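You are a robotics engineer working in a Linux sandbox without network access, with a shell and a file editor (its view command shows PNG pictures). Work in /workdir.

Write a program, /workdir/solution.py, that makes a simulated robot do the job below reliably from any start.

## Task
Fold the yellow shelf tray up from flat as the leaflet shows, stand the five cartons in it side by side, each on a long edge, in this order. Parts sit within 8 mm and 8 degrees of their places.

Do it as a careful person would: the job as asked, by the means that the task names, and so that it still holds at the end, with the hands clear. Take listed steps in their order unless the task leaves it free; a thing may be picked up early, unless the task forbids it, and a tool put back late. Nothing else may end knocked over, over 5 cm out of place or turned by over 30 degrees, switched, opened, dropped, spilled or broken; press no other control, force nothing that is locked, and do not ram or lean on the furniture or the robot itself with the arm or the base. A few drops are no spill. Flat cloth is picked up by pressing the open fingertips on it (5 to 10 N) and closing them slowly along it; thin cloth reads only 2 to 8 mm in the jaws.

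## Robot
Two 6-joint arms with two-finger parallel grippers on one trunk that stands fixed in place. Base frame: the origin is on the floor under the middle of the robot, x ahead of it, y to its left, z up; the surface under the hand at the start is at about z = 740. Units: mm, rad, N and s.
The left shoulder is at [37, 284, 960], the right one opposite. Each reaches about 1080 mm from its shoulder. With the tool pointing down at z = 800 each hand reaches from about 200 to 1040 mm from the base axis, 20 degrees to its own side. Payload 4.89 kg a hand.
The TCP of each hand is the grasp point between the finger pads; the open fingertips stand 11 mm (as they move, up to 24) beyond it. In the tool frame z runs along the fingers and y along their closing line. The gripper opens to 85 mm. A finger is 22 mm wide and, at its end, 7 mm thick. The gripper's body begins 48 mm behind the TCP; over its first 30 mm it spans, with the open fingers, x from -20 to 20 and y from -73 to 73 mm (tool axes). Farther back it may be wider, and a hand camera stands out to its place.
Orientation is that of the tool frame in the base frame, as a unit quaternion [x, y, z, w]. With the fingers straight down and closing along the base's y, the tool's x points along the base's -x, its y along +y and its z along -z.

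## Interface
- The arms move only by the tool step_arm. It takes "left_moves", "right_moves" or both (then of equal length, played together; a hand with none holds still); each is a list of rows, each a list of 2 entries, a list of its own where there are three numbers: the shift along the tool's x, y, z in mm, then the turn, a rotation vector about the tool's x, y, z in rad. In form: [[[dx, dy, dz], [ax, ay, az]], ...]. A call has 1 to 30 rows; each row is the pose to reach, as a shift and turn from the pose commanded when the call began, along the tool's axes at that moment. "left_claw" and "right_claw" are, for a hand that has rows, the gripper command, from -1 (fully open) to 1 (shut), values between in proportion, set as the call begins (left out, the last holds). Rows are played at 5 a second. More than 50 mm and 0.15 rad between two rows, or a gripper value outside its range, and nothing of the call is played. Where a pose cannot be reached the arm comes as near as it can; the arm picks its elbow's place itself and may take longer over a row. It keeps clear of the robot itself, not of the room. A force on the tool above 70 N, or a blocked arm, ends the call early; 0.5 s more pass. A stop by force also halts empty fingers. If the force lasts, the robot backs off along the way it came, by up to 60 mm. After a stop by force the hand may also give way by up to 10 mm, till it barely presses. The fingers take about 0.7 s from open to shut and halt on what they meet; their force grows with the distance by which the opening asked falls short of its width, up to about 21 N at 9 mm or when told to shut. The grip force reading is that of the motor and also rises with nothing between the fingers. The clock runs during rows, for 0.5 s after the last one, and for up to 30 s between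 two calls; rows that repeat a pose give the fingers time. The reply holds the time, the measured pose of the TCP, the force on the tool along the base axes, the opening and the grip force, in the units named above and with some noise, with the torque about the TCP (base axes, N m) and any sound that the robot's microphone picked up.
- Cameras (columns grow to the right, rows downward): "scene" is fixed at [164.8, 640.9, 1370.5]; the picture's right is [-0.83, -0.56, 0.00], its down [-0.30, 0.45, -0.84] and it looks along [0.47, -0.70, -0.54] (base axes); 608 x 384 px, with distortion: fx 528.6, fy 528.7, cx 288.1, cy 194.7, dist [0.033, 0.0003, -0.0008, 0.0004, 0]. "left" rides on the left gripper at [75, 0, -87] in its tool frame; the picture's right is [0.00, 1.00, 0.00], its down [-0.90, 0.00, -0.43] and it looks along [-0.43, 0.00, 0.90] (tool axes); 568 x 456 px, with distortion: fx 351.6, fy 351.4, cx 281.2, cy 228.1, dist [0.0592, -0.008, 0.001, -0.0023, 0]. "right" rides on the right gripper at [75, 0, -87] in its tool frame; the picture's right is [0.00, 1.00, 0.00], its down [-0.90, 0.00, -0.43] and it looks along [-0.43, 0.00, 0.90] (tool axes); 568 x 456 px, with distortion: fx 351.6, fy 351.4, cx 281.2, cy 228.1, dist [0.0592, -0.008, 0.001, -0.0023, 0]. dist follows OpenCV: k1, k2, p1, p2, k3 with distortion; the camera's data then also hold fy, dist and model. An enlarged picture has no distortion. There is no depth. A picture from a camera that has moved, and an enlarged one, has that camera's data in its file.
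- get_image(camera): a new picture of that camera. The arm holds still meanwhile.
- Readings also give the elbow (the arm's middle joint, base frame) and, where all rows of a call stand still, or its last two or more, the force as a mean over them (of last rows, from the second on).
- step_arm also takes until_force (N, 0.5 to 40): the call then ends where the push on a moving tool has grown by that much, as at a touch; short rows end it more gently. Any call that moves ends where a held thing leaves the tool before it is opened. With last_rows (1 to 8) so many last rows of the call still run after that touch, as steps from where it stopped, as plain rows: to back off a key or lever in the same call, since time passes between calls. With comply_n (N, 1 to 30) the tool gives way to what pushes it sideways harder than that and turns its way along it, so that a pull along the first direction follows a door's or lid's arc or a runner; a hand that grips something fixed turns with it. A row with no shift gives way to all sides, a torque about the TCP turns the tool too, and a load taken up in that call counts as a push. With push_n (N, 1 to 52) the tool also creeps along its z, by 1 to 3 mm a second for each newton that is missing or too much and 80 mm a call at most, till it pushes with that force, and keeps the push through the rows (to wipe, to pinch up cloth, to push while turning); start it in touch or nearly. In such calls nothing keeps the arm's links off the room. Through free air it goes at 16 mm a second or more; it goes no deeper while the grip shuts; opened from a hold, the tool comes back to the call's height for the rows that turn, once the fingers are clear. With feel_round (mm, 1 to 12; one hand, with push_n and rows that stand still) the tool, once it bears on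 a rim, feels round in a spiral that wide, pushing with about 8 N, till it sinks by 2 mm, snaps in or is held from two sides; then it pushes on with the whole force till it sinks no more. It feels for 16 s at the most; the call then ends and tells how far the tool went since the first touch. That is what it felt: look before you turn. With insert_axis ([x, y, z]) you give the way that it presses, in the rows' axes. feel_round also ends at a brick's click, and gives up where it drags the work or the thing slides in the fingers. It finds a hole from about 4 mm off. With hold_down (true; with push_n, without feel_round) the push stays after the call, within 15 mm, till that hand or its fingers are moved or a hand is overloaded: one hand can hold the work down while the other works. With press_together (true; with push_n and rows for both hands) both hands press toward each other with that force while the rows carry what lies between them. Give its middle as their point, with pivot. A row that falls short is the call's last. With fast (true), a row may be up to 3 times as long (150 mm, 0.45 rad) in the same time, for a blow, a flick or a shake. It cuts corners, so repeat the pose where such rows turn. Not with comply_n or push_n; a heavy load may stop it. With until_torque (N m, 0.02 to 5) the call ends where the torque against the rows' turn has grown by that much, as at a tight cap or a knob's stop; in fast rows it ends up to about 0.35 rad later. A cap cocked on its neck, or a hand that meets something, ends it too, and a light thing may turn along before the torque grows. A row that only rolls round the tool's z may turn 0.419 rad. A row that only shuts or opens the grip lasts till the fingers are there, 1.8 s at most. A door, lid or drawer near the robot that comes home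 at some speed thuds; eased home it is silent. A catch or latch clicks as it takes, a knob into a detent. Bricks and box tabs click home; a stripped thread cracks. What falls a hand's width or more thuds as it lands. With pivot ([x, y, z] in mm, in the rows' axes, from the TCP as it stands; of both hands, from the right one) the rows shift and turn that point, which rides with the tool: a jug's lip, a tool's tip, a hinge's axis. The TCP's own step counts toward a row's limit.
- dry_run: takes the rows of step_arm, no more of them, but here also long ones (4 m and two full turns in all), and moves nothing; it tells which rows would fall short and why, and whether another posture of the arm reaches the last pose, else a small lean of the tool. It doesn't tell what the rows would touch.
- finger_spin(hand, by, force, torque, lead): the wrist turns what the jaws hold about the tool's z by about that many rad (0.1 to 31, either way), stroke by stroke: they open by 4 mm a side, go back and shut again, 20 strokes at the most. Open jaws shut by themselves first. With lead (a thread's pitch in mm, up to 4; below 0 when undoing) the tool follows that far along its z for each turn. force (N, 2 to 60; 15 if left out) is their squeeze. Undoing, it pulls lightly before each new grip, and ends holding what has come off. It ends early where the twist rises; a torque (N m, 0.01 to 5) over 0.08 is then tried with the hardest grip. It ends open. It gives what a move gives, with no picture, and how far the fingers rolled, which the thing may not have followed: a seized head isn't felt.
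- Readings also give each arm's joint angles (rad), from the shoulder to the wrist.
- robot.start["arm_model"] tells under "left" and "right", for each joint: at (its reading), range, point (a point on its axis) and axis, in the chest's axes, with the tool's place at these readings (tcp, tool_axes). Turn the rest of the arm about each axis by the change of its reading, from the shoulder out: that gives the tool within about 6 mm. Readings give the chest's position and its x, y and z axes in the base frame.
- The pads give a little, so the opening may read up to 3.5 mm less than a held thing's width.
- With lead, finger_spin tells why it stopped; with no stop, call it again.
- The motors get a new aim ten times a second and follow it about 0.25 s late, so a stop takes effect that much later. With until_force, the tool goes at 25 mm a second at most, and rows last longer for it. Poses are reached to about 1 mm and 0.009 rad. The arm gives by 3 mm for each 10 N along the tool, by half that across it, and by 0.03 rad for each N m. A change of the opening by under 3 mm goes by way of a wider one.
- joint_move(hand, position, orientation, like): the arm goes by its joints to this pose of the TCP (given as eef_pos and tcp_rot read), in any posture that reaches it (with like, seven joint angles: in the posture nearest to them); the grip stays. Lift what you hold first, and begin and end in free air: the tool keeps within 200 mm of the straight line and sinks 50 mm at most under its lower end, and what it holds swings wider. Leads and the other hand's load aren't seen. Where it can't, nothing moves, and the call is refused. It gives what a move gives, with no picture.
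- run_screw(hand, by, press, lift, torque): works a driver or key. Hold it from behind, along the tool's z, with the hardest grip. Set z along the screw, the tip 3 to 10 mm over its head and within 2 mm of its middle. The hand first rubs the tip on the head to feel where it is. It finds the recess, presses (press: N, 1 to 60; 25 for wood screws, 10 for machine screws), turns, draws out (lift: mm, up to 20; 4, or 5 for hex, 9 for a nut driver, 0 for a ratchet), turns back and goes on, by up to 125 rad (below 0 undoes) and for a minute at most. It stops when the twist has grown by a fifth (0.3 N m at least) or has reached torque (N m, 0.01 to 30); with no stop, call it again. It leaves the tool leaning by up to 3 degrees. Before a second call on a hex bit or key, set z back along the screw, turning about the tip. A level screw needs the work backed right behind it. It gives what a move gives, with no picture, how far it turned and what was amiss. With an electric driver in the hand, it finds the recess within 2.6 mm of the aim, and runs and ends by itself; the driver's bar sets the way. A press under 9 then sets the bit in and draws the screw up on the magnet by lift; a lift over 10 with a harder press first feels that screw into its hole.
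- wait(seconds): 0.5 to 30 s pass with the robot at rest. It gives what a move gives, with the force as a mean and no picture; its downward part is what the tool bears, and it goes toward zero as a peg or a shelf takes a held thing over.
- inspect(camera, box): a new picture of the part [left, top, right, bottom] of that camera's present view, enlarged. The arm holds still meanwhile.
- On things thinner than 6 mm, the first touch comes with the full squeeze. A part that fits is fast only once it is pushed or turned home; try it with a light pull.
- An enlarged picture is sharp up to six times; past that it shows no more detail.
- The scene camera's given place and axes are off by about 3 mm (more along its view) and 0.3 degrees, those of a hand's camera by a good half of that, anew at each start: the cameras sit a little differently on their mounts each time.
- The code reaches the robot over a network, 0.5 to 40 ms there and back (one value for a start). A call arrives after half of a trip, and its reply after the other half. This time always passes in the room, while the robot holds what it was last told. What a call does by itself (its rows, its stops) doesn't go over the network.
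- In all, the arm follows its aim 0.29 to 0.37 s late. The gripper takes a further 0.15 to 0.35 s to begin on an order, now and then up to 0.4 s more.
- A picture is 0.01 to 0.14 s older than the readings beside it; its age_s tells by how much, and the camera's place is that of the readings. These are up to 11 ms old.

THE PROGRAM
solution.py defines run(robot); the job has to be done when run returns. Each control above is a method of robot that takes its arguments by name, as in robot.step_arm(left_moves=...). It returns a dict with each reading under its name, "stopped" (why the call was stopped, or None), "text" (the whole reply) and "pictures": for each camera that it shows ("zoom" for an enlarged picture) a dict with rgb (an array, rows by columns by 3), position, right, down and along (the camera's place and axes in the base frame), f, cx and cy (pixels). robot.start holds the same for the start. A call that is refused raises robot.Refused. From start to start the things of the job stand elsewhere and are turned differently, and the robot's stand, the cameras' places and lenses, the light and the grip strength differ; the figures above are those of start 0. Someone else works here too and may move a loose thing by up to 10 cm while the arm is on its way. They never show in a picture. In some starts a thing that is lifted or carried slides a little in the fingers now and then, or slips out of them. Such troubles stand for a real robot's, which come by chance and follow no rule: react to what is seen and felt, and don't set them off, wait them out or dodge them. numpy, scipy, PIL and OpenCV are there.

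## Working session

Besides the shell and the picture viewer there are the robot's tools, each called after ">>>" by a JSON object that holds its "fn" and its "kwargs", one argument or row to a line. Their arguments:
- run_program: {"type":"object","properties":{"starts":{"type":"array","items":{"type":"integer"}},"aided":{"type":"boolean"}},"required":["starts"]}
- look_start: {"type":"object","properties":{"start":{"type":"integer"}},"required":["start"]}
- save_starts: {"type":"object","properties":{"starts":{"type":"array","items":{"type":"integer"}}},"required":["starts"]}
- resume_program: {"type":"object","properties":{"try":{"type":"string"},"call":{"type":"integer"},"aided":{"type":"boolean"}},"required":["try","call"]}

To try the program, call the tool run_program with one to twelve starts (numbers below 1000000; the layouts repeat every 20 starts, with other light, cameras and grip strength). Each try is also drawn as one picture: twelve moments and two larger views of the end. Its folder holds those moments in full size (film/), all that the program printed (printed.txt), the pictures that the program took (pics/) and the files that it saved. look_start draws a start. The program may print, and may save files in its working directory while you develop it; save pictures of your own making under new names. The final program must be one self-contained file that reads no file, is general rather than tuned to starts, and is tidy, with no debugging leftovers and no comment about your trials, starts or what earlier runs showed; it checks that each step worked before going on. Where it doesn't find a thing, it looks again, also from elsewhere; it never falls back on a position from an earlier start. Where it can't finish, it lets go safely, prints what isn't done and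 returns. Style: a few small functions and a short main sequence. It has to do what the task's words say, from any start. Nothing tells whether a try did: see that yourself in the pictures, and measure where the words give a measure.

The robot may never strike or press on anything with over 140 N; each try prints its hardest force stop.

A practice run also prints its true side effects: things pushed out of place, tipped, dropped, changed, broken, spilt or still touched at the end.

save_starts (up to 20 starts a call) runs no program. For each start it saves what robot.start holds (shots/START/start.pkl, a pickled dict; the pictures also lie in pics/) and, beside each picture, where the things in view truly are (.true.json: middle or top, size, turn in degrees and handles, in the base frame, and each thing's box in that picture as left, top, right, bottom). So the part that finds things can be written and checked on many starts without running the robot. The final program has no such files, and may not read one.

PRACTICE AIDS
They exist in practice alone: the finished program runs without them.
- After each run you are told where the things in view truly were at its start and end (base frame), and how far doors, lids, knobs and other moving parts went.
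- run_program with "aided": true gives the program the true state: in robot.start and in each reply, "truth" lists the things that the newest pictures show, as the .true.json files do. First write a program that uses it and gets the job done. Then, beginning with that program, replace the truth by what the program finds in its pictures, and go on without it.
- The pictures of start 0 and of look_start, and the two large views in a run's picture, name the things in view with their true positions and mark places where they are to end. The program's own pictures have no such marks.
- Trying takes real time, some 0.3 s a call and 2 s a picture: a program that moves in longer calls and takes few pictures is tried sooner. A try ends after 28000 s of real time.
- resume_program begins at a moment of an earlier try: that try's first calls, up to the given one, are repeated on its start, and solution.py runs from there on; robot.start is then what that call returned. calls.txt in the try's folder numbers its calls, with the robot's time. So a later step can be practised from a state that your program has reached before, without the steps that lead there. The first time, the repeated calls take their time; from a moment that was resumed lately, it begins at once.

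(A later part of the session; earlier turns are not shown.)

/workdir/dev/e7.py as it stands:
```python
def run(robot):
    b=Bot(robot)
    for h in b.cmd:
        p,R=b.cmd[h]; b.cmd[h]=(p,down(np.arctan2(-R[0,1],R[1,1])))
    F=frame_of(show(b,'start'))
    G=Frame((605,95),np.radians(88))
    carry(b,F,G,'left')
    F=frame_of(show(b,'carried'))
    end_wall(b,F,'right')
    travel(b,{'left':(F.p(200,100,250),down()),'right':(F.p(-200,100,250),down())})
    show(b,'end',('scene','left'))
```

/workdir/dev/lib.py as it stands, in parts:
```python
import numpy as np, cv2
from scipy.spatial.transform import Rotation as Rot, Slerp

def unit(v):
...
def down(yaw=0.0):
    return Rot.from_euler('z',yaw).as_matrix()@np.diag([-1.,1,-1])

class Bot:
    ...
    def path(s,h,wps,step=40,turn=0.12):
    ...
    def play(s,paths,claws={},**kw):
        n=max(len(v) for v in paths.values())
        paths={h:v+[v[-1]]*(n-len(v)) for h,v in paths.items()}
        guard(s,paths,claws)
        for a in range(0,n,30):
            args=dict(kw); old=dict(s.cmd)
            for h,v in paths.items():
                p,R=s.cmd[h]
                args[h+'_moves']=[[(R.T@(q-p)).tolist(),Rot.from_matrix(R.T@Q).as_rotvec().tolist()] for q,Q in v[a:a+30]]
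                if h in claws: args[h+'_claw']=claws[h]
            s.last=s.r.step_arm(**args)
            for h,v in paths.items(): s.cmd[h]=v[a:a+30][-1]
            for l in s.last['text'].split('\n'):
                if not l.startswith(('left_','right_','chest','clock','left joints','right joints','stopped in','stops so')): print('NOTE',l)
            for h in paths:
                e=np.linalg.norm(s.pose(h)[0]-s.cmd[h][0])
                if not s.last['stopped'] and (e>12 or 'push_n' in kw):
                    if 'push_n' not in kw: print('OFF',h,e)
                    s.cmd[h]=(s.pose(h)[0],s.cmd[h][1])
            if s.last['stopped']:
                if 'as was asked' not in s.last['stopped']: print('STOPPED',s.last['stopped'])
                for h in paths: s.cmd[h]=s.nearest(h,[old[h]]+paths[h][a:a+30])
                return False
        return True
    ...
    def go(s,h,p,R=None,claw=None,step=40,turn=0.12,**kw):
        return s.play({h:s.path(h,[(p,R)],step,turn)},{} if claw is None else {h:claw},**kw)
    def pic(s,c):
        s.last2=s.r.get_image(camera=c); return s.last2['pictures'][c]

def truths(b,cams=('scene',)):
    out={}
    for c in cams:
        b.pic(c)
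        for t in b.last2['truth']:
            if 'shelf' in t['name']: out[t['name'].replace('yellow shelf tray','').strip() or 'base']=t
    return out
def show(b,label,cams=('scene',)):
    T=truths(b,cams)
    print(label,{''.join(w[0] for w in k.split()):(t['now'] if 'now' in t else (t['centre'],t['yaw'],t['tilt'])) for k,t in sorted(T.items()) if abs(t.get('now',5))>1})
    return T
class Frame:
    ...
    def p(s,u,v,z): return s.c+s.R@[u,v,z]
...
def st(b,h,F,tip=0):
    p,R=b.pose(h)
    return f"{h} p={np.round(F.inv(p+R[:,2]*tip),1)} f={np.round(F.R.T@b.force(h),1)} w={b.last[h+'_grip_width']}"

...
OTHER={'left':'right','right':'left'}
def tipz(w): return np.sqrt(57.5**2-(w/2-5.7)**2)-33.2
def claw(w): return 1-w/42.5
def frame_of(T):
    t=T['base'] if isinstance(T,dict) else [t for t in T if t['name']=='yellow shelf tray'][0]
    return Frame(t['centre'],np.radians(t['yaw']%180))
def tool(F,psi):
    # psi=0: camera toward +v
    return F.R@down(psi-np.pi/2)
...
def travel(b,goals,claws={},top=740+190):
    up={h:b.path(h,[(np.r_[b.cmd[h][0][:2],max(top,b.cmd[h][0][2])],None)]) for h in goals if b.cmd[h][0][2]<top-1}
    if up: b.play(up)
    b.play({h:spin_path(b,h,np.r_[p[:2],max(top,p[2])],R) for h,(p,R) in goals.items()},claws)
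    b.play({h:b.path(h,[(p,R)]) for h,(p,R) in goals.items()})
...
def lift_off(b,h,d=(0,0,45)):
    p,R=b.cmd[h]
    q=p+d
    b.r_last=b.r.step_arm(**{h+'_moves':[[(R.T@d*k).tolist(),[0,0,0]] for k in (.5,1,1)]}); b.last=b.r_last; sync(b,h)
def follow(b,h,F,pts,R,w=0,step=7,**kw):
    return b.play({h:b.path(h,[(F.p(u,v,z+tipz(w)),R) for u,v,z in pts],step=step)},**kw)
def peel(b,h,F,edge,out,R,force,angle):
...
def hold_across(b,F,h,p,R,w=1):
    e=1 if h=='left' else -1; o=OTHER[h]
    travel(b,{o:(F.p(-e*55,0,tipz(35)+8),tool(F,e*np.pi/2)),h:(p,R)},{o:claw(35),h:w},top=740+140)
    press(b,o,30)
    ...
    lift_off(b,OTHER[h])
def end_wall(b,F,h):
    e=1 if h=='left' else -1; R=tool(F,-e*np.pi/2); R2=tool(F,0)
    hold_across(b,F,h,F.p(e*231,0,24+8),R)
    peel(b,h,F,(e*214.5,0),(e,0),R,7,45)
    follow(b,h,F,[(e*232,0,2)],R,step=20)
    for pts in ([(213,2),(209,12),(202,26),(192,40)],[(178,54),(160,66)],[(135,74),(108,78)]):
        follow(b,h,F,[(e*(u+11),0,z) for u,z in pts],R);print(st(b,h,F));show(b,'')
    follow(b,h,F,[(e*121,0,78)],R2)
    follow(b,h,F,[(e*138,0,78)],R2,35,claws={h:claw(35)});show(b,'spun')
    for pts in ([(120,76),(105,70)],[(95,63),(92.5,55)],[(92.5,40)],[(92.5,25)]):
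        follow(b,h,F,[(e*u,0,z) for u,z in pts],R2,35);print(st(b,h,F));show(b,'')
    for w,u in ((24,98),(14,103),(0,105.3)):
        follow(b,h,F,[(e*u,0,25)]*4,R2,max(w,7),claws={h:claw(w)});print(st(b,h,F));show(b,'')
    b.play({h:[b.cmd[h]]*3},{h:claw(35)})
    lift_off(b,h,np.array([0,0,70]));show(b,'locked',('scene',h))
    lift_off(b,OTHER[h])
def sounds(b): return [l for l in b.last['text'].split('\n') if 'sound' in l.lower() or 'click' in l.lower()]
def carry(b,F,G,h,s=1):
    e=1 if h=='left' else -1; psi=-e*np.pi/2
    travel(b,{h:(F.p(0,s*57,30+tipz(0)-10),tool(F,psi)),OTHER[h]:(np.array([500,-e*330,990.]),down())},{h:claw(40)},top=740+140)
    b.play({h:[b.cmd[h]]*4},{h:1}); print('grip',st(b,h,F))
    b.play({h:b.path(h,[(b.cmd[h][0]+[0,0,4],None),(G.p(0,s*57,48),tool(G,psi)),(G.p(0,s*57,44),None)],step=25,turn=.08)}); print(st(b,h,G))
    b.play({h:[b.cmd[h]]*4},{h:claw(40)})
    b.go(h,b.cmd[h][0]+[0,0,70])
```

View /workdir/runs/017_start7/film.png

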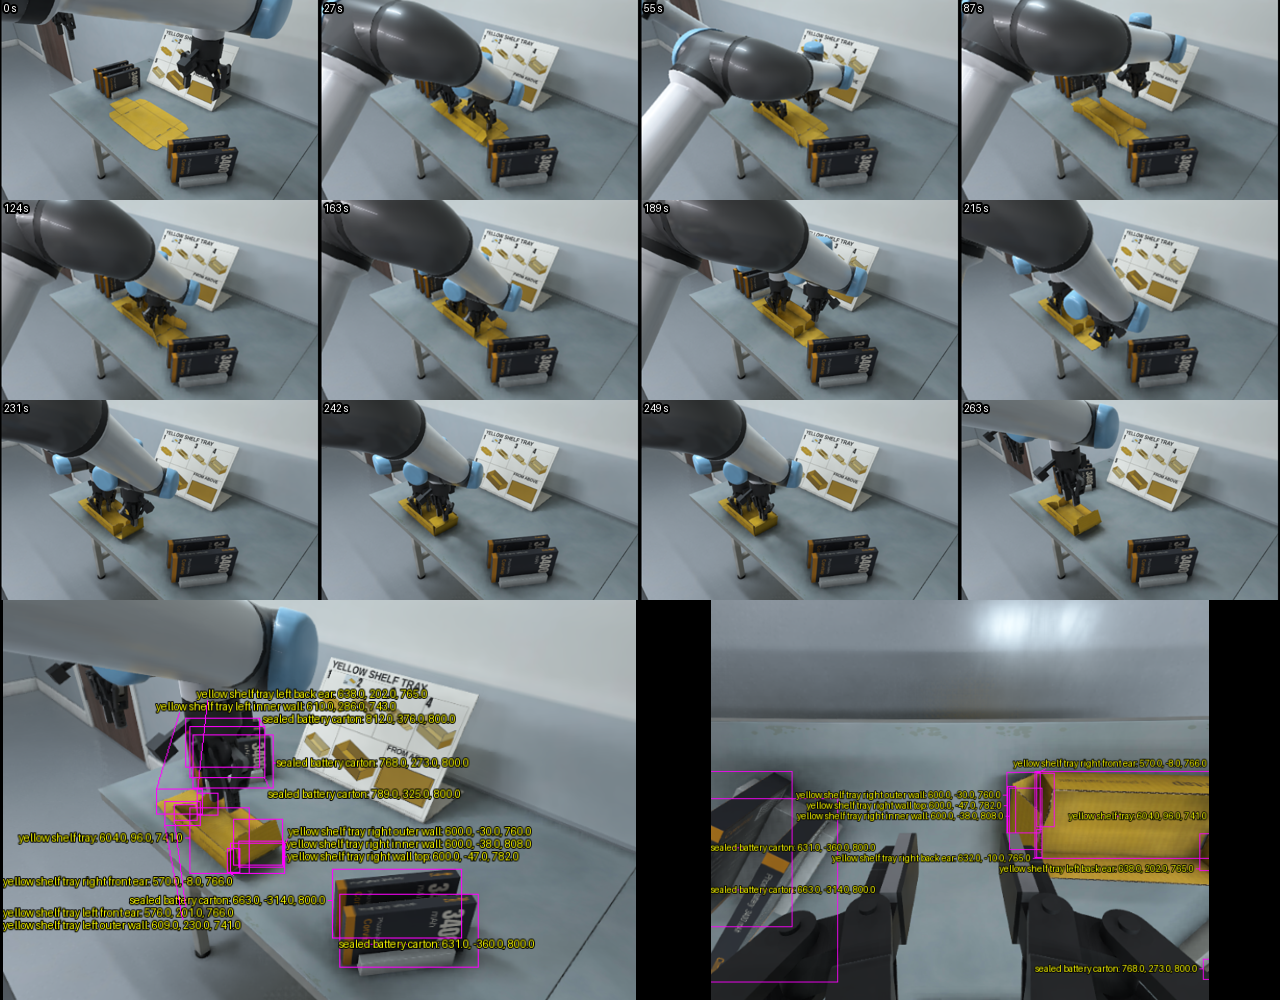

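```bash
cd /workdir; cut -c1-110 runs/017_start7/calls.txt | sed -n '76,92p' | tr '\n' ';'
python - <<'EOF'
s=open('dev/lib.py').read()
a=s.index('def end_wall'); c=s.index('def sounds')
s=s[:a]+'''def ang(b,label,e):
    T=truths(b); k='left ' if e>0 else 'right '
    g=lambda n: T[n].get('now') if n in T else None
    print(label,'o/t/i',g(k+'outer wall'),g(k+'wall top'),g(k+'inner wall'),'ears',g(k+'front ear'),g(k+'back ear'),'walls',g('front wall'),g('back wall'),T['base']['centre'][:2] if 'base' in T else '')
def die(F,e,O,th,w):
    th=np.radians(th); n=np.array([np.cos(th),-np.sin(th)]); d=np.array([-np.sin(th),-np.cos(th)])
    u,z=np.array(O)-n*w/2-d*tipz(max(w,7))
    return F.p(e*u,0,z),F.R@Rot.from_euler('y',e*th).as_matrix()@F.R.T@tool(F,0)
def end_wall(b,F,h):
    e=1 if h=='left' else -1; R=tool(F,e*np.pi/2); R2=tool(F,0)
    hold_across(b,F,h,F.p(e*231,0,24+8),R)
    peel(b,h,F,(e*214.5,0),(e,0),R,6,55)
    follow(b,h,F,[(e*232,0,2)],R,step=20)
    for pts in ([(211,2),(205,10),(197,19),(185,25),(161,30)],[(152,42),(141,51)],[(127,58),(112,62)]):
        follow(b,h,F,[(e*(u+11),0,z) for u,z in pts],R);ang(b,st(b,h,F),e)
    follow(b,h,F,[(e*121,0,62)],R2);ang(b,'spun',e)
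    C=np.array([113,62.]); w=40
    O=lambda th: C+(w+6.5)*np.array([np.cos(np.radians(th)),-np.sin(np.radians(th))])
    b.play({h:b.path(h,[die(F,e,O(0),0,w)],step=8)},{h:claw(w)});ang(b,'open',e)
    for wp in ([(O(t),t) for t in (7,14,21,28,35)],[((110,37),35)],[((110,37),t) for t in (28,21,14,7,0)],[((110,24),0)]):
        b.play({h:b.path(h,[die(F,e,o,t,w) for o,t in wp],step=7)});ang(b,st(b,h,F),e)
    for w2 in (30,21,13,8.2):
        b.play({h:[die(F,e,(109.5,22),0,w2)]*4},{h:claw(w2) if w2>9 else 1});ang(b,st(b,h,F),e)
    b.play({h:[b.cmd[h]]*3},{h:claw(30)})
    lift_off(b,h,np.array([0,0,70]));show(b,'locked',('scene',h))
    lift_off(b,OTHER[h])
'''+s[c:]
s=s.replace("o:(F.p(-e*55,0,tipz(35)+8)","o:(F.p(-e*62,0,tipz(35)+8)")
s=s.replace("import numpy as np, cv2\n","import numpy as np, cv2\nnp.set_printoptions(suppress=True)\n")
open('dev/lib.py','w').write(s)
s=open('dev/e7.py').read()
s=s.replace("    G=Frame((605,95),np.radians(88))\n    carry(b,F,G,'left')\n    F=frame_of(show(b,'carried'))\n","")
open('dev/e7.py','w').write(s)
EOF
cat dev/lib.py dev/coll.py dev/e7.py > solution.py
```

```text
76 189.2 s get_image;77 189.2 s get_image;78 191.5 s step_arm;79 194.5 s step_arm;80 195.8 s step_arm;81 198.2 s step_arm;82 200.7 s step_arm;83 202.8 s step_arm;84 203.9 s step_arm;85 204.0 s get_image;86 204.9 s step_arm;87 207.9 s step_arm;88 209.2 s step_arm;89 210.7 s step_arm;90 212.4 s step_arm;91 214.2 s step_arm;92 215.3 s step_arm;
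```

>>> {"fn": "resume_program", "kwargs": {
  "try": "017_start7",
  "call": 85,
  "aided": true
}}

```text
start 7: the program ran to its end; ended at 267 s after 51 calls; force stops 0; side effects: none; picture: runs/018_start7/film.png
truly, at the start (base frame, mm): yellow shelf tray middle [706.0, -24.0, 741.0], turned -91.0 degrees; sealed battery carton middle [794.0, 347.0, 800.0], turned -8.0 degrees; sealed battery carton middle [786.0, 292.0, 800.0], turned -8.0 degrees; sealed battery carton middle [779.0, 236.0, 800.0], turned -8.0 degrees; sealed battery carton middle [663.0, -314.0, 800.0], turned -35.0 degrees; sealed battery carton middle [631.0, -360.0, 800.0], turned -35.0 degrees; carton comb middle [647.0, -337.0, 755.0], turned -125.0 degrees; yellow shelf tray right inner wall middle [701.0, -214.0, 741.0], turned to -0.0 degrees (shut 90.0, open 0.0); yellow shelf tray right wall top middle [702.0, -186.0, 741.0], turned to -0.0 degrees (shut 90.0, open 0.0); yellow shelf tray right outer wall middle [703.0, -158.0, 741.0], turned to 0.0 degrees (shut 90.0, open 0.0); yellow shelf tray right front ear middle [623.0, -151.0, 741.0], turned to 0.0 degrees (shut 90.0, open 0.0); yellow shelf tray right back ear middle [782.0, -155.0, 741.0], turned to 0.0 degrees (shut 90.0, open 0.0); yellow shelf tray left front ear middle [629.0, 107.0, 741.0], turned to -0.0 degrees (shut 90.0, open 0.0); yellow shelf tray left inner wall middle [710.0, 166.0, 741.0], turned to -0.0 degrees (shut 90.0, open 0.0); yellow shelf tray left wall top middle [709.0, 139.0, 741.0], turned to -0.0 degrees (shut 90.0, open 0.0); carton comb middle [786.0, 292.0, 755.0], turned -98.0 degrees
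truly, at the end (base frame, mm): yellow shelf tray middle [604.0, 96.0, 741.0], turned -92.0 degrees; sealed battery carton middle [812.0, 376.0, 800.0], turned -25.0 degrees; sealed battery carton middle [789.0, 325.0, 800.0], turned -25.0 degrees; sealed battery carton middle [768.0, 273.0, 800.0], turned -24.0 degrees; sealed battery carton middle [663.0, -314.0, 800.0], turned -35.0 degrees; sealed battery carton middle [631.0, -360.0, 800.0], turned -35.0 degrees; yellow shelf tray right wall top middle [600.0, -10.0, 793.0], turned to 81.2 degrees (shut 90.0, open 0.0); yellow shelf tray left front ear middle [576.0, 201.0, 766.0], turned to 93.9 degrees (shut 90.0, open 0.0); yellow shelf tray right front ear middle [568.0, -8.0, 766.0], turned to 89.5 degrees (shut 90.0, open 0.0); yellow shelf tray right outer wall middle [600.0, -12.0, 767.0], turned to 89.5 degrees (shut 90.0, open 0.0); yellow shelf tray right inner wall middle [600.0, -7.0, 768.0], turned to 98.0 degrees (shut 90.0, open 0.0); yellow shelf tray left inner wall middle [611.0, 286.0, 743.0], turned to 1.0 degrees (shut 90.0, open 0.0); yellow shelf tray left wall top middle [610.0, 258.0, 742.0], turned to 0.9 degrees (shut 90.0, open 0.0); yellow shelf tray left outer wall middle [609.0, 230.0, 741.0], turned to 0.5 degrees (shut 90.0, open 0.0); yellow shelf tray left back ear middle [641.0, 201.0, 767.0], turned to 86.9 degrees (shut 90.0, open 0.0); yellow shelf tray front wall middle [548.0, 98.0, 767.0], turned to 88.4 degrees (shut 90.0, open 0.0)
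truly, parts that move: yellow shelf tray right inner wall turns from 90 (shut) to 0 (open) degrees: -0 at the start, -0 to 106.1 on the way, 98 at the end; yellow shelf tray right wall top turns from 90 (shut) to 0 (open) degrees: -0 at the start, -0 to 102.2 on the way, 81.2 at the end; yellow shelf tray right outer wall turns from 90 (shut) to 0 (open) degrees: 0 at the start, 0 to 90.6 on the way, 89.5 at the end; yellow shelf tray right front ear turns from 90 (shut) to 0 (open) degrees: 0 at the start, 0 to 95.5 on the way, 89.5 at the end; yellow shelf tray right back ear turns from 90 (shut) to 0 (open) degrees: 0 at the start, 0 to 93.9 on the way, 89.5 at the end; yellow shelf tray left front ear turns from 90 (shut) to 0 (open) degrees: -0 at the start, -0 to 94 on the way, 93.9 at the end; yellow shelf tray left inner wall turns from 90 (shut) to 0 (open) degrees: -0 at the start, -0 to 1 on the way, 1 at the end; yellow shelf tray left wall top turns from 90 (shut) to 0 (open) degrees: -0 at the start, -0 to 0.9 on the way, 0.9 at the end
start {'bw': 85.9, 'b': ([603.0, 96.0, 741.0], -92.0, 0), 'fw': 89.2, 'lbe': 86.9, 'lfe': 93.9, 'rbe': 93.7, 'rfe': 95.4}
right p=[-225.6   -0.8   23.9] f=[-6.8  0.5  2. ] w=0.2 left p=[60.4 -1.7 24.1] f=[ 0.5  4.9 30. ] w=36.9
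right p=[-211.7   -1.    66.5] f=[-2.1  0.7  0.2] w=0.2
 {'bw': 85.9, 'b': ([603.0, 96.0, 741.0], -92.0, 0), 'fw': 89.2, 'lbe': 86.9, 'lfe': 93.9, 'rbe': 93.7, 'rfe': 95.4, 'riw': 15.6, 'row': 6.1, 'rwt': 21.5}
rest {'bw': 85.9, 'b': ([603.0, 96.0, 741.0], -92.0, 0), 'fw': 89.2, 'lbe': 86.9, 'lfe': 93.9, 'rbe': 93.7, 'rfe': 95.4, 'riw': 1.8, 'rwt': 6.1}
right p=[-172.3    0.2   54.6] f=[-2.4 -1.4  0.9] w=0.2 o/t/i 8.5 55.3 28.9 ears 95.4 93.7 walls 89.2 85.9 [604.0, 96.0]
right p=[-151.9    0.7   76.5] f=[-0.9 -0.2  0.6] w=0.2 o/t/i 36.6 58.1 24.9 ears 95.4 93.7 walls 89.2 85.9 [604.0, 96.0]
right p=[-122.6    1.1   87. ] f=[-0.7  0.7  1.3] w=0.2 o/t/i 66.1 57.3 23.2 ears 95.4 93.7 walls 89.2 85.9 [604.0, 96.0]
spun o/t/i 64.2 52.7 21.2 ears 95.4 93.7 walls 89.2 85.9 [604.0, 96.0]
open o/t/i 66.1 54.2 21.0 ears 95.4 93.7 walls 89.2 85.9 [604.0, 96.0]
right p=[-147.6    0.8   66.4] f=[-0.3  0.2  1. ] w=39.9 o/t/i 66.2 55.5 21.3 ears 95.4 93.7 walls 89.2 85.9 [604.0, 96.0]
right p=[-107.4    0.8   69.1] f=[-0.6  0.1  1.1] w=39.9 o/t/i 90.6 54.4 21.1 ears 95.5 93.7 walls 89.2 85.9 [604.0, 96.0]
right p=[-89.4   0.6  60.8] f=[ 0.  -0.3  0.8] w=39.9 o/t/i 90.5 89.0 24.1 ears 95.5 93.7 walls 89.2 85.9 [604.0, 96.0]
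right p=[-89.2   0.8  47.5] f=[-0.6  1.3  1.1] w=39.9 o/t/i 88.9 100.3 28.6 ears 91.4 90.4 walls 89.2 86.1 [604.0, 96.0]
right p=[-93.7   0.9  46.3] f=[-1.1 -0.3  2.2] w=30.3 o/t/i 90.0 102.2 37.5 ears 91.3 91.2 walls 89.2 86.4 [604.0, 96.0]
right p=[-98.6   2.1  46.3] f=[ 1.   0.1 -0.1] w=20.7 o/t/i 89.9 102.1 51.4 ears 90.7 90.4 walls 89.2 86.5 [604.0, 96.0]
right p=[-101.9    0.7   46.9] f=[2.5 0.6 0.2] w=14.8 o/t/i 89.2 96.5 67.6 ears 89.5 89.5 walls 89.2 86.5 [604.0, 96.0]
right p=[-105.7    0.7   48.5] f=[-2.5  2.6  6. ] w=6.7 o/t/i 89.8 74.2 106.1 ears 89.5 89.5 walls 88.4 86.5 [604.0, 96.0]
locked {'bw': 86.5, 'b': ([604.0, 96.0, 741.0], -92.0, 0), 'fw': 88.4, 'lbe': 86.9, 'lfe': 93.9, 'rbe': 89.5, 'rfe': 89.5, 'riw': 98.0, 'row': 89.5, 'rwt': 81.1}
end {'bw': 86.5, 'b': ([604.0, 96.0, 741.0], -92.0, 0), 'fw': 88.4, 'lbe': 86.9, 'lfe': 93.9, 'rfe': 89.5, 'riw': 98.0, 'row': 89.5, 'rwt': 81.2}
```

```bash
cd /workdir; cut -c1-110 runs/018_start7/calls.txt | sed -n '122,140p' | tr '\n' ';'
cat > dev/e8.py <<'EOF'
def run(robot):
    b=Bot(robot); h='right'; e=-1
    for k in b.cmd:
        p,R=b.cmd[k]; b.cmd[k]=(p,down(np.arctan2(-R[0,1],R[1,1])))
    F=frame_of(show(b,'start'))
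    b.play({h:[die(F,e,(109.5,22),0,8.2)]*4},{h:1});print(list(b.last.keys()));print(b.last['text']);ang(b,st(b,h,F),e)
    b.play({h:[b.cmd[h]]*3},{h:claw(30)});ang(b,'open',e);print(sounds(b))
    lift_off(b,h,np.array([0,0,50]))
    R=tool(F,0)
    b.go(h,F.p(e*102,0,24+62),R,claw=1)
    b.go(h,F.p(e*102,0,24+48),step=2.5,until_force=3);ang(b,st(b,h,F),e);print(sounds(b))
    for n in (8,20):
        b.play({h:[b.cmd[h]]*6},push_n=n);ang(b,st(b,h,F),e);print(sounds(b))
        b.r.wait(seconds=4)
        lift_off(b,h,np.array([0,0,20]));ang(b,'rest',e)
        b.go(h,F.p(e*102,0,24+48),step=2.5,until_force=3)
    lift_off(b,h,np.array([0,0,70]))
    lift_off(b,'left')
    travel(b,{'left':(F.p(200,100,250),down()),'right':(F.p(-10,0,130),tool(F,-np.pi/2))})
    b.pic('right')
    b.r.inspect(camera='right',box=[150,60,410,270])
EOF
cat dev/lib.py dev/coll.py dev/e8.py > solution.py
```

```text
122 251.0 s get_image;123 252.6 s step_arm;124 252.6 s get_image;125 254.8 s step_arm;126 254.8 s get_image;127 257.9 s step_arm;128 259.2 s step_arm;129 259.2 s get_image;130 259.2 s get_image;131 260.4 s step_arm;132 261.9 s step_arm;133 266.1 s step_arm;134 267.0 s step_arm;135 267.0 s get_image;136 267.0 s get_image;
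```

>>> {"fn": "resume_program", "kwargs": {
  "try": "018_start7",
  "call": 124,
  "aided": true
}}

```text
start 7: the program ran to its end; ended at 292 s after 28 calls; force stops 0; side effects: none; picture: runs/019_start7/film.png
truly, at the start (base frame, mm): yellow shelf tray middle [706.0, -24.0, 741.0], turned -91.0 degrees; sealed battery carton middle [794.0, 347.0, 800.0], turned -8.0 degrees; sealed battery carton middle [786.0, 292.0, 800.0], turned -8.0 degrees; sealed battery carton middle [779.0, 236.0, 800.0], turned -8.0 degrees; sealed battery carton middle [663.0, -314.0, 800.0], turned -35.0 degrees; sealed battery carton middle [631.0, -360.0, 800.0], turned -35.0 degrees; carton comb middle [647.0, -337.0, 755.0], turned -125.0 degrees; yellow shelf tray right inner wall middle [701.0, -214.0, 741.0], turned to -0.0 degrees (shut 90.0, open 0.0); yellow shelf tray right wall top middle [702.0, -186.0, 741.0], turned to -0.0 degrees (shut 90.0, open 0.0); yellow shelf tray right outer wall middle [703.0, -158.0, 741.0], turned to 0.0 degrees (shut 90.0, open 0.0); yellow shelf tray right front ear middle [623.0, -151.0, 741.0], turned to 0.0 degrees (shut 90.0, open 0.0); yellow shelf tray right back ear middle [782.0, -155.0, 741.0], turned to 0.0 degrees (shut 90.0, open 0.0); yellow shelf tray left front ear middle [629.0, 107.0, 741.0], turned to -0.0 degrees (shut 90.0, open 0.0); yellow shelf tray left inner wall middle [710.0, 166.0, 741.0], turned to -0.0 degrees (shut 90.0, open 0.0); yellow shelf tray left wall top middle [709.0, 139.0, 741.0], turned to -0.0 degrees (shut 90.0, open 0.0); carton comb middle [786.0, 292.0, 755.0], turned -98.0 degrees
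truly, at the end (base frame, mm): yellow shelf tray middle [605.0, 96.0, 741.0], turned -92.0 degrees; sealed battery carton middle [812.0, 376.0, 800.0], turned -25.0 degrees; sealed battery carton middle [789.0, 325.0, 800.0], turned -25.0 degrees; sealed battery carton middle [768.0, 273.0, 800.0], turned -24.0 degrees; sealed battery carton middle [663.0, -314.0, 800.0], turned -35.0 degrees; sealed battery carton middle [631.0, -360.0, 800.0], turned -35.0 degrees; yellow shelf tray front wall middle [549.0, 98.0, 767.0], turned to 89.1 degrees (shut 90.0, open 0.0); yellow shelf tray back wall middle [661.0, 94.0, 767.0], turned to 86.3 degrees (shut 90.0, open 0.0); yellow shelf tray right wall top middle [601.0, -10.0, 794.0], turned to 73.4 degrees (shut 90.0, open 0.0); yellow shelf tray right inner wall middle [601.0, -7.0, 769.0], turned to 105.1 degrees (shut 90.0, open 0.0); yellow shelf tray right outer wall middle [601.0, -12.0, 767.0], turned to 89.6 degrees (shut 90.0, open 0.0); yellow shelf tray right back ear middle [633.0, -11.0, 767.0], turned to 89.5 degrees (shut 90.0, open 0.0); yellow shelf tray right front ear middle [569.0, -9.0, 766.0], turned to 89.5 degrees (shut 90.0, open 0.0); yellow shelf tray left front ear middle [577.0, 201.0, 766.0], turned to 93.9 degrees (shut 90.0, open 0.0); yellow shelf tray left back ear middle [641.0, 201.0, 767.0], turned to 86.9 degrees (shut 90.0, open 0.0); yellow shelf tray left outer wall middle [609.0, 230.0, 741.0], turned to 0.5 degrees (shut 90.0, open 0.0)
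truly, parts that move: yellow shelf tray right inner wall turns from 90 (shut) to 0 (open) degrees: -0 at the start, -0 to 105.5 on the way, 105.1 at the end; yellow shelf tray right wall top turns from 90 (shut) to 0 (open) degrees: -0 at the start, -0 to 103.5 on the way, 73.4 at the end; yellow shelf tray right outer wall turns from 90 (shut) to 0 (open) degrees: 0 at the start, 0 to 90.6 on the way, 89.6 at the end; yellow shelf tray right front ear turns from 90 (shut) to 0 (open) degrees: 0 at the start, 0 to 95.4 on the way, 89.5 at the end; yellow shelf tray right back ear turns from 90 (shut) to 0 (open) degrees: 0 at the start, 0 to 93.7 on the way, 89.5 at the end; yellow shelf tray left front ear turns from 90 (shut) to 0 (open) degrees: -0 at the start, -0 to 93.9 on the way, 93.9 at the end; yellow shelf tray left inner wall turns from 90 (shut) to 0 (open) degrees: -0 at the start, -0 to 1 on the way, 0.9 at the end; yellow shelf tray left wall top turns from 90 (shut) to 0 (open) degrees: -0 at the start, -0 to -0 on the way, -0 at the end
start {'bw': 86.3, 'b': ([604.0, 96.0, 741.0], -92.0, 0), 'fw': 89.1, 'lbe': 86.9, 'lfe': 93.9, 'rbe': 89.4, 'rfe': 89.5, 'riw': 62.4, 'row': 89.2, 'rwt': 100.4}
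['stopped', 'text', 'clock', 'left_eef_pos', 'left_tcp_rot', 'left_wrist_force', 'left_mean force', 'left_still pressing with', 'left_torque', 'left_grip_width', 'left_grasp_force', 'left_joint angles', 'left_elbow', 'right_eef_pos', 'right_tcp_rot', 'right_wrist_force', 'right_mean force', 'right_torque', 'right_grip_width', 'right_grasp_force', 'right_joint angles', 'right_elbow', "right joints allow a turn about the tool's z of", 'chest position', 'chest axes', 'truth', 'pictures']
clock: 255.2
left_eef_pos: [607.6, 156.0, 764.4]
left_tcp_rot: [0.719, 0.695, 0.001, 0.001]
left_wrist_force: [-2.7, 2.2, 28.6]
left_mean force: [-2.89, 2.0, 29.16]
left_still pressing with: 30
left_torque: [0.05, 0.27, -0.01]
left_grip_width: 36.2
left_grasp_force: 4.9
left_joint angles: [0.227, 0.611, 0.0, 1.841, 2.452, 1.571, -1.379]
left_elbow: [294.0, 358.2, 1311.2]
right_eef_pos: [598.8, -7.6, 788.4]
right_tcp_rot: [0.018, 1.0, 0.011, -0.001]
right_wrist_force: [-6.7, 1.9, 7.1]
right_mean force: [-6.52, 3.03, 5.74]
right_torque: [0.39, 0.03, -0.06]
right_grip_width: 11.4
right_grasp_force: 42.7
right_joint angles: [0.447, 0.686, 0.0, 1.609, 2.302, 1.55, 0.48]
right_elbow: [302.0, -297.5, 1291.7]
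right joints allow a turn about the tool's z of: [2.443, -3.491]
chest position: [-0.8, -0.0, 960.2]
chest axes: [[1.0, 0.0, 0.0009], [0.0, 1.0, 0.0001], [-0.0009, -0.0001, 1.0]]
right p=[-103.7    1.6   48.4] f=[1.7 6.8 7.1] w=11.4 o/t/i 89.1 83.7 86.0 ears 89.4 89.4 walls 89.1 86.3 [604.0, 96.0]
open o/t/i 89.6 73.2 105.5 ears 89.5 89.5 walls 89.1 86.3 [604.0, 96.0]
[]
right p=[-101.4    0.6   79.2] f=[0.5 0.6 0.4] w=0.2 o/t/i 89.6 73.2 105.4 ears 89.5 89.5 walls 89.1 86.3 [604.0, 96.0]
[]
right p=[-101.3    0.1   78.3] f=[-0.6 -0.   7.9] w=0.2 o/t/i 89.6 73.3 105.3 ears 89.5 89.5 walls 89.1 86.3 [604.0, 96.0]
[]
rest o/t/i 89.6 73.2 105.3 ears 89.5 89.5 walls 89.1 86.3 [604.0, 96.0]
right p=[-101.3    0.2   77.5] f=[-1.2  5.6 19.8] w=0.2 o/t/i 89.6 73.4 105.2 ears 89.5 89.5 walls 89.1 86.3 [604.0, 96.0]
[]
rest o/t/i 89.6 73.2 105.2 ears 89.5 89.5 walls 89.1 86.3 [605.0, 96.0]
```

```bash
cd /workdir; ls runs/019_start7/pics | tail -6 | tr '\n' ' '; cat runs/019_start7/pics/$(ls runs/019_start7/pics | grep zoom | grep json | tail -1) | head -c 600; python - <<'EOF'
import cv2,glob
a=cv2.imread(sorted(glob.glob('runs/019_start7/pics/*right.png'))[-1]); z=cv2.imread(sorted(glob.glob('runs/019_start7/pics/*zoom*.png'))[-1])
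z=cv2.resize(z,(int(z.shape[1]*700/z.shape[0]),700)); a=cv2.resize(a,(int(a.shape[1]*350/a.shape[0]),350)); a=cv2.copyMakeBorder(a,0,350,0,0,0)
cv2.imwrite('dev/o.png',cv2.hconcat([a,z]))
EOF
```

```text
175_scene.json 175_scene.png 182_right.json 182_right.png 183_zoom.json 183_zoom.png {"position": [604.9, 159.8, 957.3], "right": [0.9994, -0.0351, 0.0015], "down": [-0.0323, -0.9029, 0.4286], "along": [-0.0137, -0.4284, -0.9035], "f": 765.3, "cx": 285.7, "cy": 361.9, "age_s": 0.022}
```

View /workdir/dev/o.png

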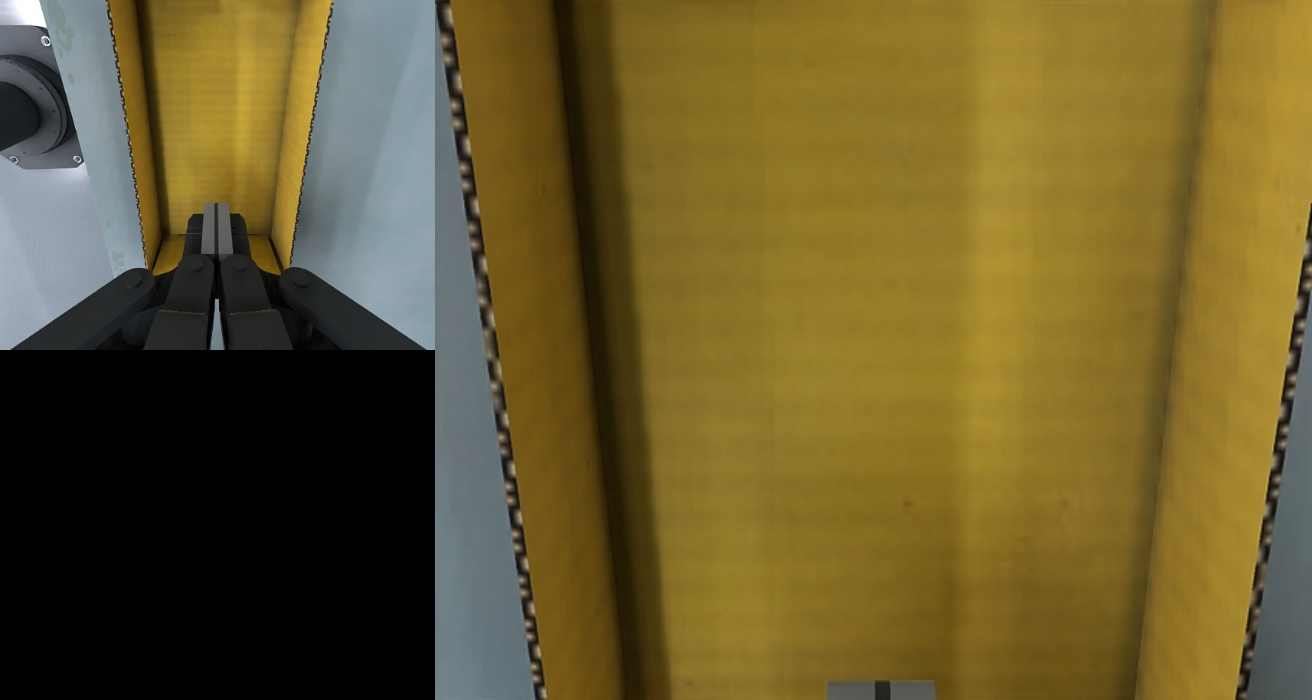

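```bash
cd /workdir; tail -8 runs/019_start7/calls.txt | tr '\n' ';'
cat >> dev/lib.py <<'EOF'
def start(robot):
    b=Bot(robot)
    for k in b.cmd:
        p,R=b.cmd[k]; b.cmd[k]=(p,down(np.arctan2(-R[0,1],R[1,1])))
    return b,frame_of(show(b,'start'))
def zoom(b,h,P,half=60):
    c=b.pic(h); d=np.asarray(P)-c['position']; x=c['cx']+c['f']*(d@c['right'])/(d@c['along']); y=c['cy']+c['f']*(d@c['down'])/(d@c['along'])
    b.r.inspect(camera=h,box=[int(x-half),int(y-half*.5),int(x+half),int(y+half*.5)])
EOF
sed -i "s/if not l.startswith(('left_','right_','chest','clock','left joints','right joints','stopped in','stops so')): print('NOTE',l)/if 'sound' in l or 'heard' in l or 'click' in l or not l.startswith(('left_','right_','chest','clock','left joints','right joints','stopped in','stops so')): print('NOTE',l)/" dev/lib.py
cat > dev/e8.py <<'EOF'
def run(robot):
    b,F=start(robot); h='right'; e=-1
    look=(F.p(-50,0,85),tool(F,-np.pi/2))
    b.go(h,*look,claw=-1); zoom(b,h,F.p(-103,0,2),110)
    R=tool(F,e*np.pi/2)
    hold_across(b,F,h,F.p(e*80,0,24+5),tool(F,0))
    b.go(h,F.p(e*102,0,24+5),step=2.5,until_force=3);ang(b,st(b,h,F),e)
    R=tool(F,0); ax=(R.T@F.R@[e,0,0]).round(3).tolist()
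    for n in (4,9):
        b.play({h:[b.cmd[h]]*8},push_n=n,insert_axis=ax);ang(b,st(b,h,F),e)
    lift_off(b,h,F.R@[-e*15,0,0]);ang(b,'rest',e)
    lift_off(b,h,np.array([0,0,70]))
    lift_off(b,'left')
    travel(b,{'left':(F.p(200,100,250),down()),'right':look},{h:-1})
    zoom(b,h,F.p(-103,0,2),110)
EOF
cat dev/lib.py dev/coll.py dev/e8.py > solution.py
```

```text
145 282.3 s step_arm;146 283.6 s step_arm;147 284.8 s step_arm;148 286.3 s step_arm;149 290.4 s step_arm;150 291.6 s step_arm;151 291.6 s get_image;152 291.6 s inspect;
```

>>> {"fn": "resume_program", "kwargs": {
  "try": "019_start7",
  "call": 150,
  "aided": true
}}

```text
start 7: the program ran to its end; ended at 322 s after 24 calls; force stops 0; side effects: none; picture: runs/020_start7/film.png
truly, at the start (base frame, mm): yellow shelf tray middle [706.0, -24.0, 741.0], turned -91.0 degrees; sealed battery carton middle [794.0, 347.0, 800.0], turned -8.0 degrees; sealed battery carton middle [786.0, 292.0, 800.0], turned -8.0 degrees; sealed battery carton middle [779.0, 236.0, 800.0], turned -8.0 degrees; sealed battery carton middle [663.0, -314.0, 800.0], turned -35.0 degrees; sealed battery carton middle [631.0, -360.0, 800.0], turned -35.0 degrees; carton comb middle [647.0, -337.0, 755.0], turned -125.0 degrees; yellow shelf tray right inner wall middle [701.0, -214.0, 741.0], turned to -0.0 degrees (shut 90.0, open 0.0); yellow shelf tray right wall top middle [702.0, -186.0, 741.0], turned to -0.0 degrees (shut 90.0, open 0.0); yellow shelf tray right outer wall middle [703.0, -158.0, 741.0], turned to 0.0 degrees (shut 90.0, open 0.0); yellow shelf tray right front ear middle [623.0, -151.0, 741.0], turned to 0.0 degrees (shut 90.0, open 0.0); yellow shelf tray right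 back ear middle [782.0, -155.0, 741.0], turned to 0.0 degrees (shut 90.0, open 0.0); yellow shelf tray left front ear middle [629.0, 107.0, 741.0], turned to -0.0 degrees (shut 90.0, open 0.0); yellow shelf tray left inner wall middle [710.0, 166.0, 741.0], turned to -0.0 degrees (shut 90.0, open 0.0); yellow shelf tray left wall top middle [709.0, 139.0, 741.0], turned to -0.0 degrees (shut 90.0, open 0.0); carton comb middle [786.0, 292.0, 755.0], turned -98.0 degrees
truly, at the end (base frame, mm): yellow shelf tray middle [605.0, 96.0, 741.0], turned -92.0 degrees; sealed battery carton middle [789.0, 325.0, 800.0], turned -25.0 degrees; sealed battery carton middle [768.0, 273.0, 800.0], turned -24.0 degrees; sealed battery carton middle [663.0, -314.0, 800.0], turned -35.0 degrees; sealed battery carton middle [631.0, -360.0, 800.0], turned -35.0 degrees; yellow shelf tray right inner wall middle [601.0, -18.0, 792.0], turned to 59.3 degrees (shut 90.0, open 0.0); yellow shelf tray right front ear middle [570.0, -9.0, 766.0], turned to 89.2 degrees (shut 90.0, open 0.0); yellow shelf tray right back ear middle [634.0, -12.0, 767.0], turned to 87.9 degrees (shut 90.0, open 0.0); yellow shelf tray front wall middle [550.0, 98.0, 767.0], turned to 89.0 degrees (shut 90.0, open 0.0); yellow shelf tray back wall middle [662.0, 93.0, 767.0], turned to 86.3 degrees (shut 90.0, open 0.0); yellow shelf tray right outer wall middle [600.0, -29.0, 761.0], turned to 51.4 degrees (shut 90.0, open 0.0); yellow shelf tray right wall top middle [600.0, -44.0, 784.0], turned to 55.2 degrees (shut 90.0, open 0.0); yellow shelf tray left front ear middle [578.0, 200.0, 766.0], turned to 93.9 degrees (shut 90.0, open 0.0); yellow shelf tray left back ear middle [642.0, 201.0, 767.0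], turned to 86.8 degrees (shut 90.0, open 0.0); yellow shelf tray left outer wall middle [610.0, 229.0, 741.0], turned to 0.5 degrees (shut 90.0, open 0.0); yellow shelf tray left inner wall middle [612.0, 286.0, 743.0], turned to 0.9 degrees (shut 90.0, open 0.0)
truly, parts that move: yellow shelf tray right inner wall turns from 90 (shut) to 0 (open) degrees: -0 at the start, -0 to 105.5 on the way, 59.3 at the end; yellow shelf tray right wall top turns from 90 (shut) to 0 (open) degrees: -0 at the start, -0 to 100.4 on the way, 55.2 at the end; yellow shelf tray right outer wall turns from 90 (shut) to 0 (open) degrees: 0 at the start, 0 to 89.6 on the way, 51.4 at the end; yellow shelf tray right front ear turns from 90 (shut) to 0 (open) degrees: 0 at the start, 0 to 89.5 on the way, 89.2 at the end; yellow shelf tray right back ear turns from 90 (shut) to 0 (open) degrees: 0 at the start, 0 to 89.5 on the way, 87.9 at the end; yellow shelf tray left front ear turns from 90 (shut) to 0 (open) degrees: -0 at the start, -0 to 93.9 on the way, 93.9 at the end; yellow shelf tray left inner wall turns from 90 (shut) to 0 (open) degrees: -0 at the start, -0 to 1 on the way, 0.9 at the end; yellow shelf tray left wall top turns from 90 (shut) to 0 (open) degrees: -0 at the start, -0 to -0 on the way, -0 at the end
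start {'bw': 86.3, 'b': ([605.0, 96.0, 741.0], -92.0, 0), 'fw': 89.1, 'lbe': 86.9, 'lfe': 93.9, 'rfe': 89.5, 'riw': 105.1, 'row': 89.6, 'rwt': 73.4}
right p=[-79.3  -2.3  34.8] f=[-0.4 -0.1  1.7] w=0.0 o/t/i 89.6 73.3 105.0 ears 89.5 89.5 walls 89.1 86.3 [605.0, 96.0]
right p=[-80.9  -2.   35.6] f=[ 2.2 -0.2  1.5] w=0.0 o/t/i 89.5 73.4 104.9 ears 89.5 89.4 walls 89.1 86.3 [605.0, 96.0]
right p=[-83.7  -2.   36.6] f=[8.  0.7 3.2] w=0.0 o/t/i 89.4 73.5 104.7 ears 89.5 89.4 walls 89.1 86.3 [605.0, 96.0]
rest o/t/i 87.8 69.3 83.0 ears 89.4 89.3 walls 89.1 86.3 [605.0, 96.0]
```

```bash
cd /workdir; python - <<'EOF'
import cv2,glob
z=[cv2.imread(f) for f in sorted(glob.glob('runs/020_start7/pics/*zoom*.png'))[-2:]]
cv2.imwrite('dev/o.png',cv2.vconcat([cv2.resize(a,(900,450)) for a in z]))
EOF
```

```text
(no output)
```

View /workdir/dev/o.png

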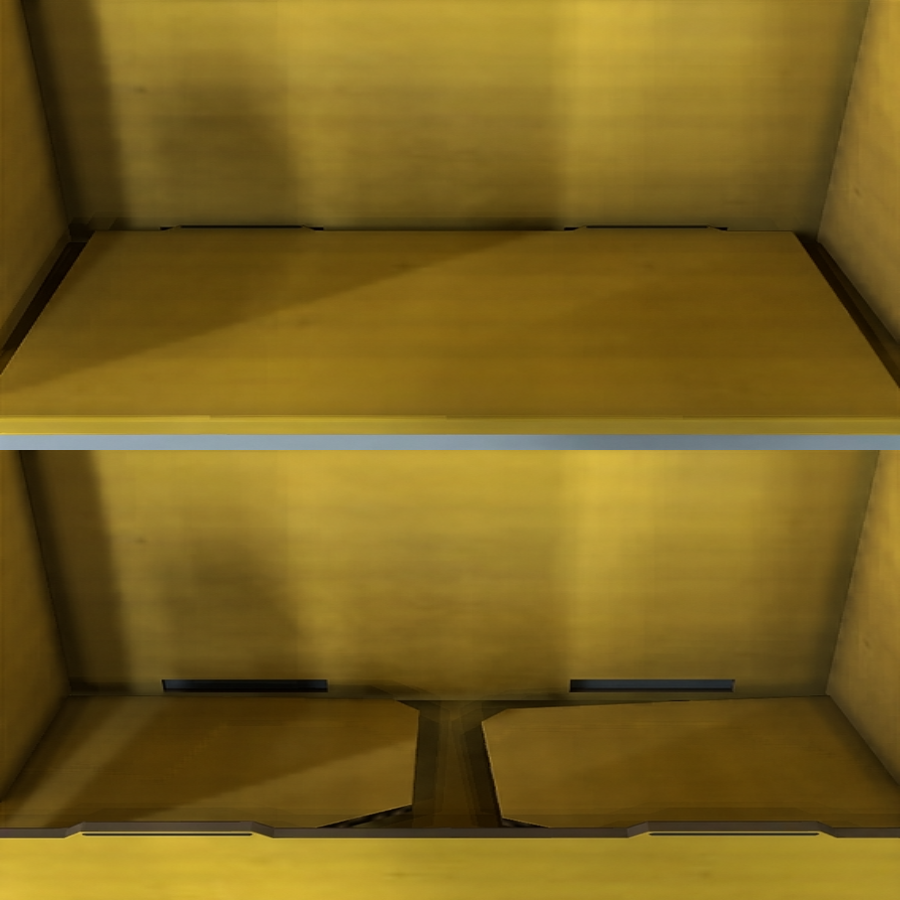

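```bash
cd /workdir; cat > dev/e8.py <<'EOF'
def run(robot):
    b,F=start(robot); h='right'; e=-1
    b.play({h:b.path(h,[die(F,e,(110,7),0,21)],step=6)});ang(b,st(b,h,F),e)
    b.play({h:[die(F,e,(109.5,7),0,13)]*4},{h:claw(13)});ang(b,st(b,h,F),e)
    b.play({h:[die(F,e,(108.5,7),0,6)]*5},{h:1});ang(b,st(b,h,F),e)
    b.play({h:[die(F,e,(108.5,z),0,6) for z in (6,5,4,3.5,3.5)]});ang(b,st(b,h,F),e)
    b.play({h:[b.cmd[h]]*3},{h:claw(20)});ang(b,'open',e)
    lift_off(b,h,np.array([0,0,70]));ang(b,'up',e)
    R=tool(F,0)
    b.go(h,F.p(e*102,0,24+62),R,claw=1)
    b.go(h,F.p(e*102,0,24+48),step=2.5,until_force=3)
    b.play({h:[b.cmd[h]]*6},push_n=10);ang(b,st(b,h,F),e)
    lift_off(b,h,np.array([0,0,40]));ang(b,'rest',e)
    lift_off(b,'left')
    look=(F.p(-50,0,85),tool(F,-np.pi/2))
    travel(b,{'left':(F.p(200,100,250),down()),'right':look},{h:-1})
    zoom(b,h,F.p(-103,0,2),110)
EOF
cat dev/lib.py dev/coll.py dev/e8.py > solution.py
```

```text
(no output)
```

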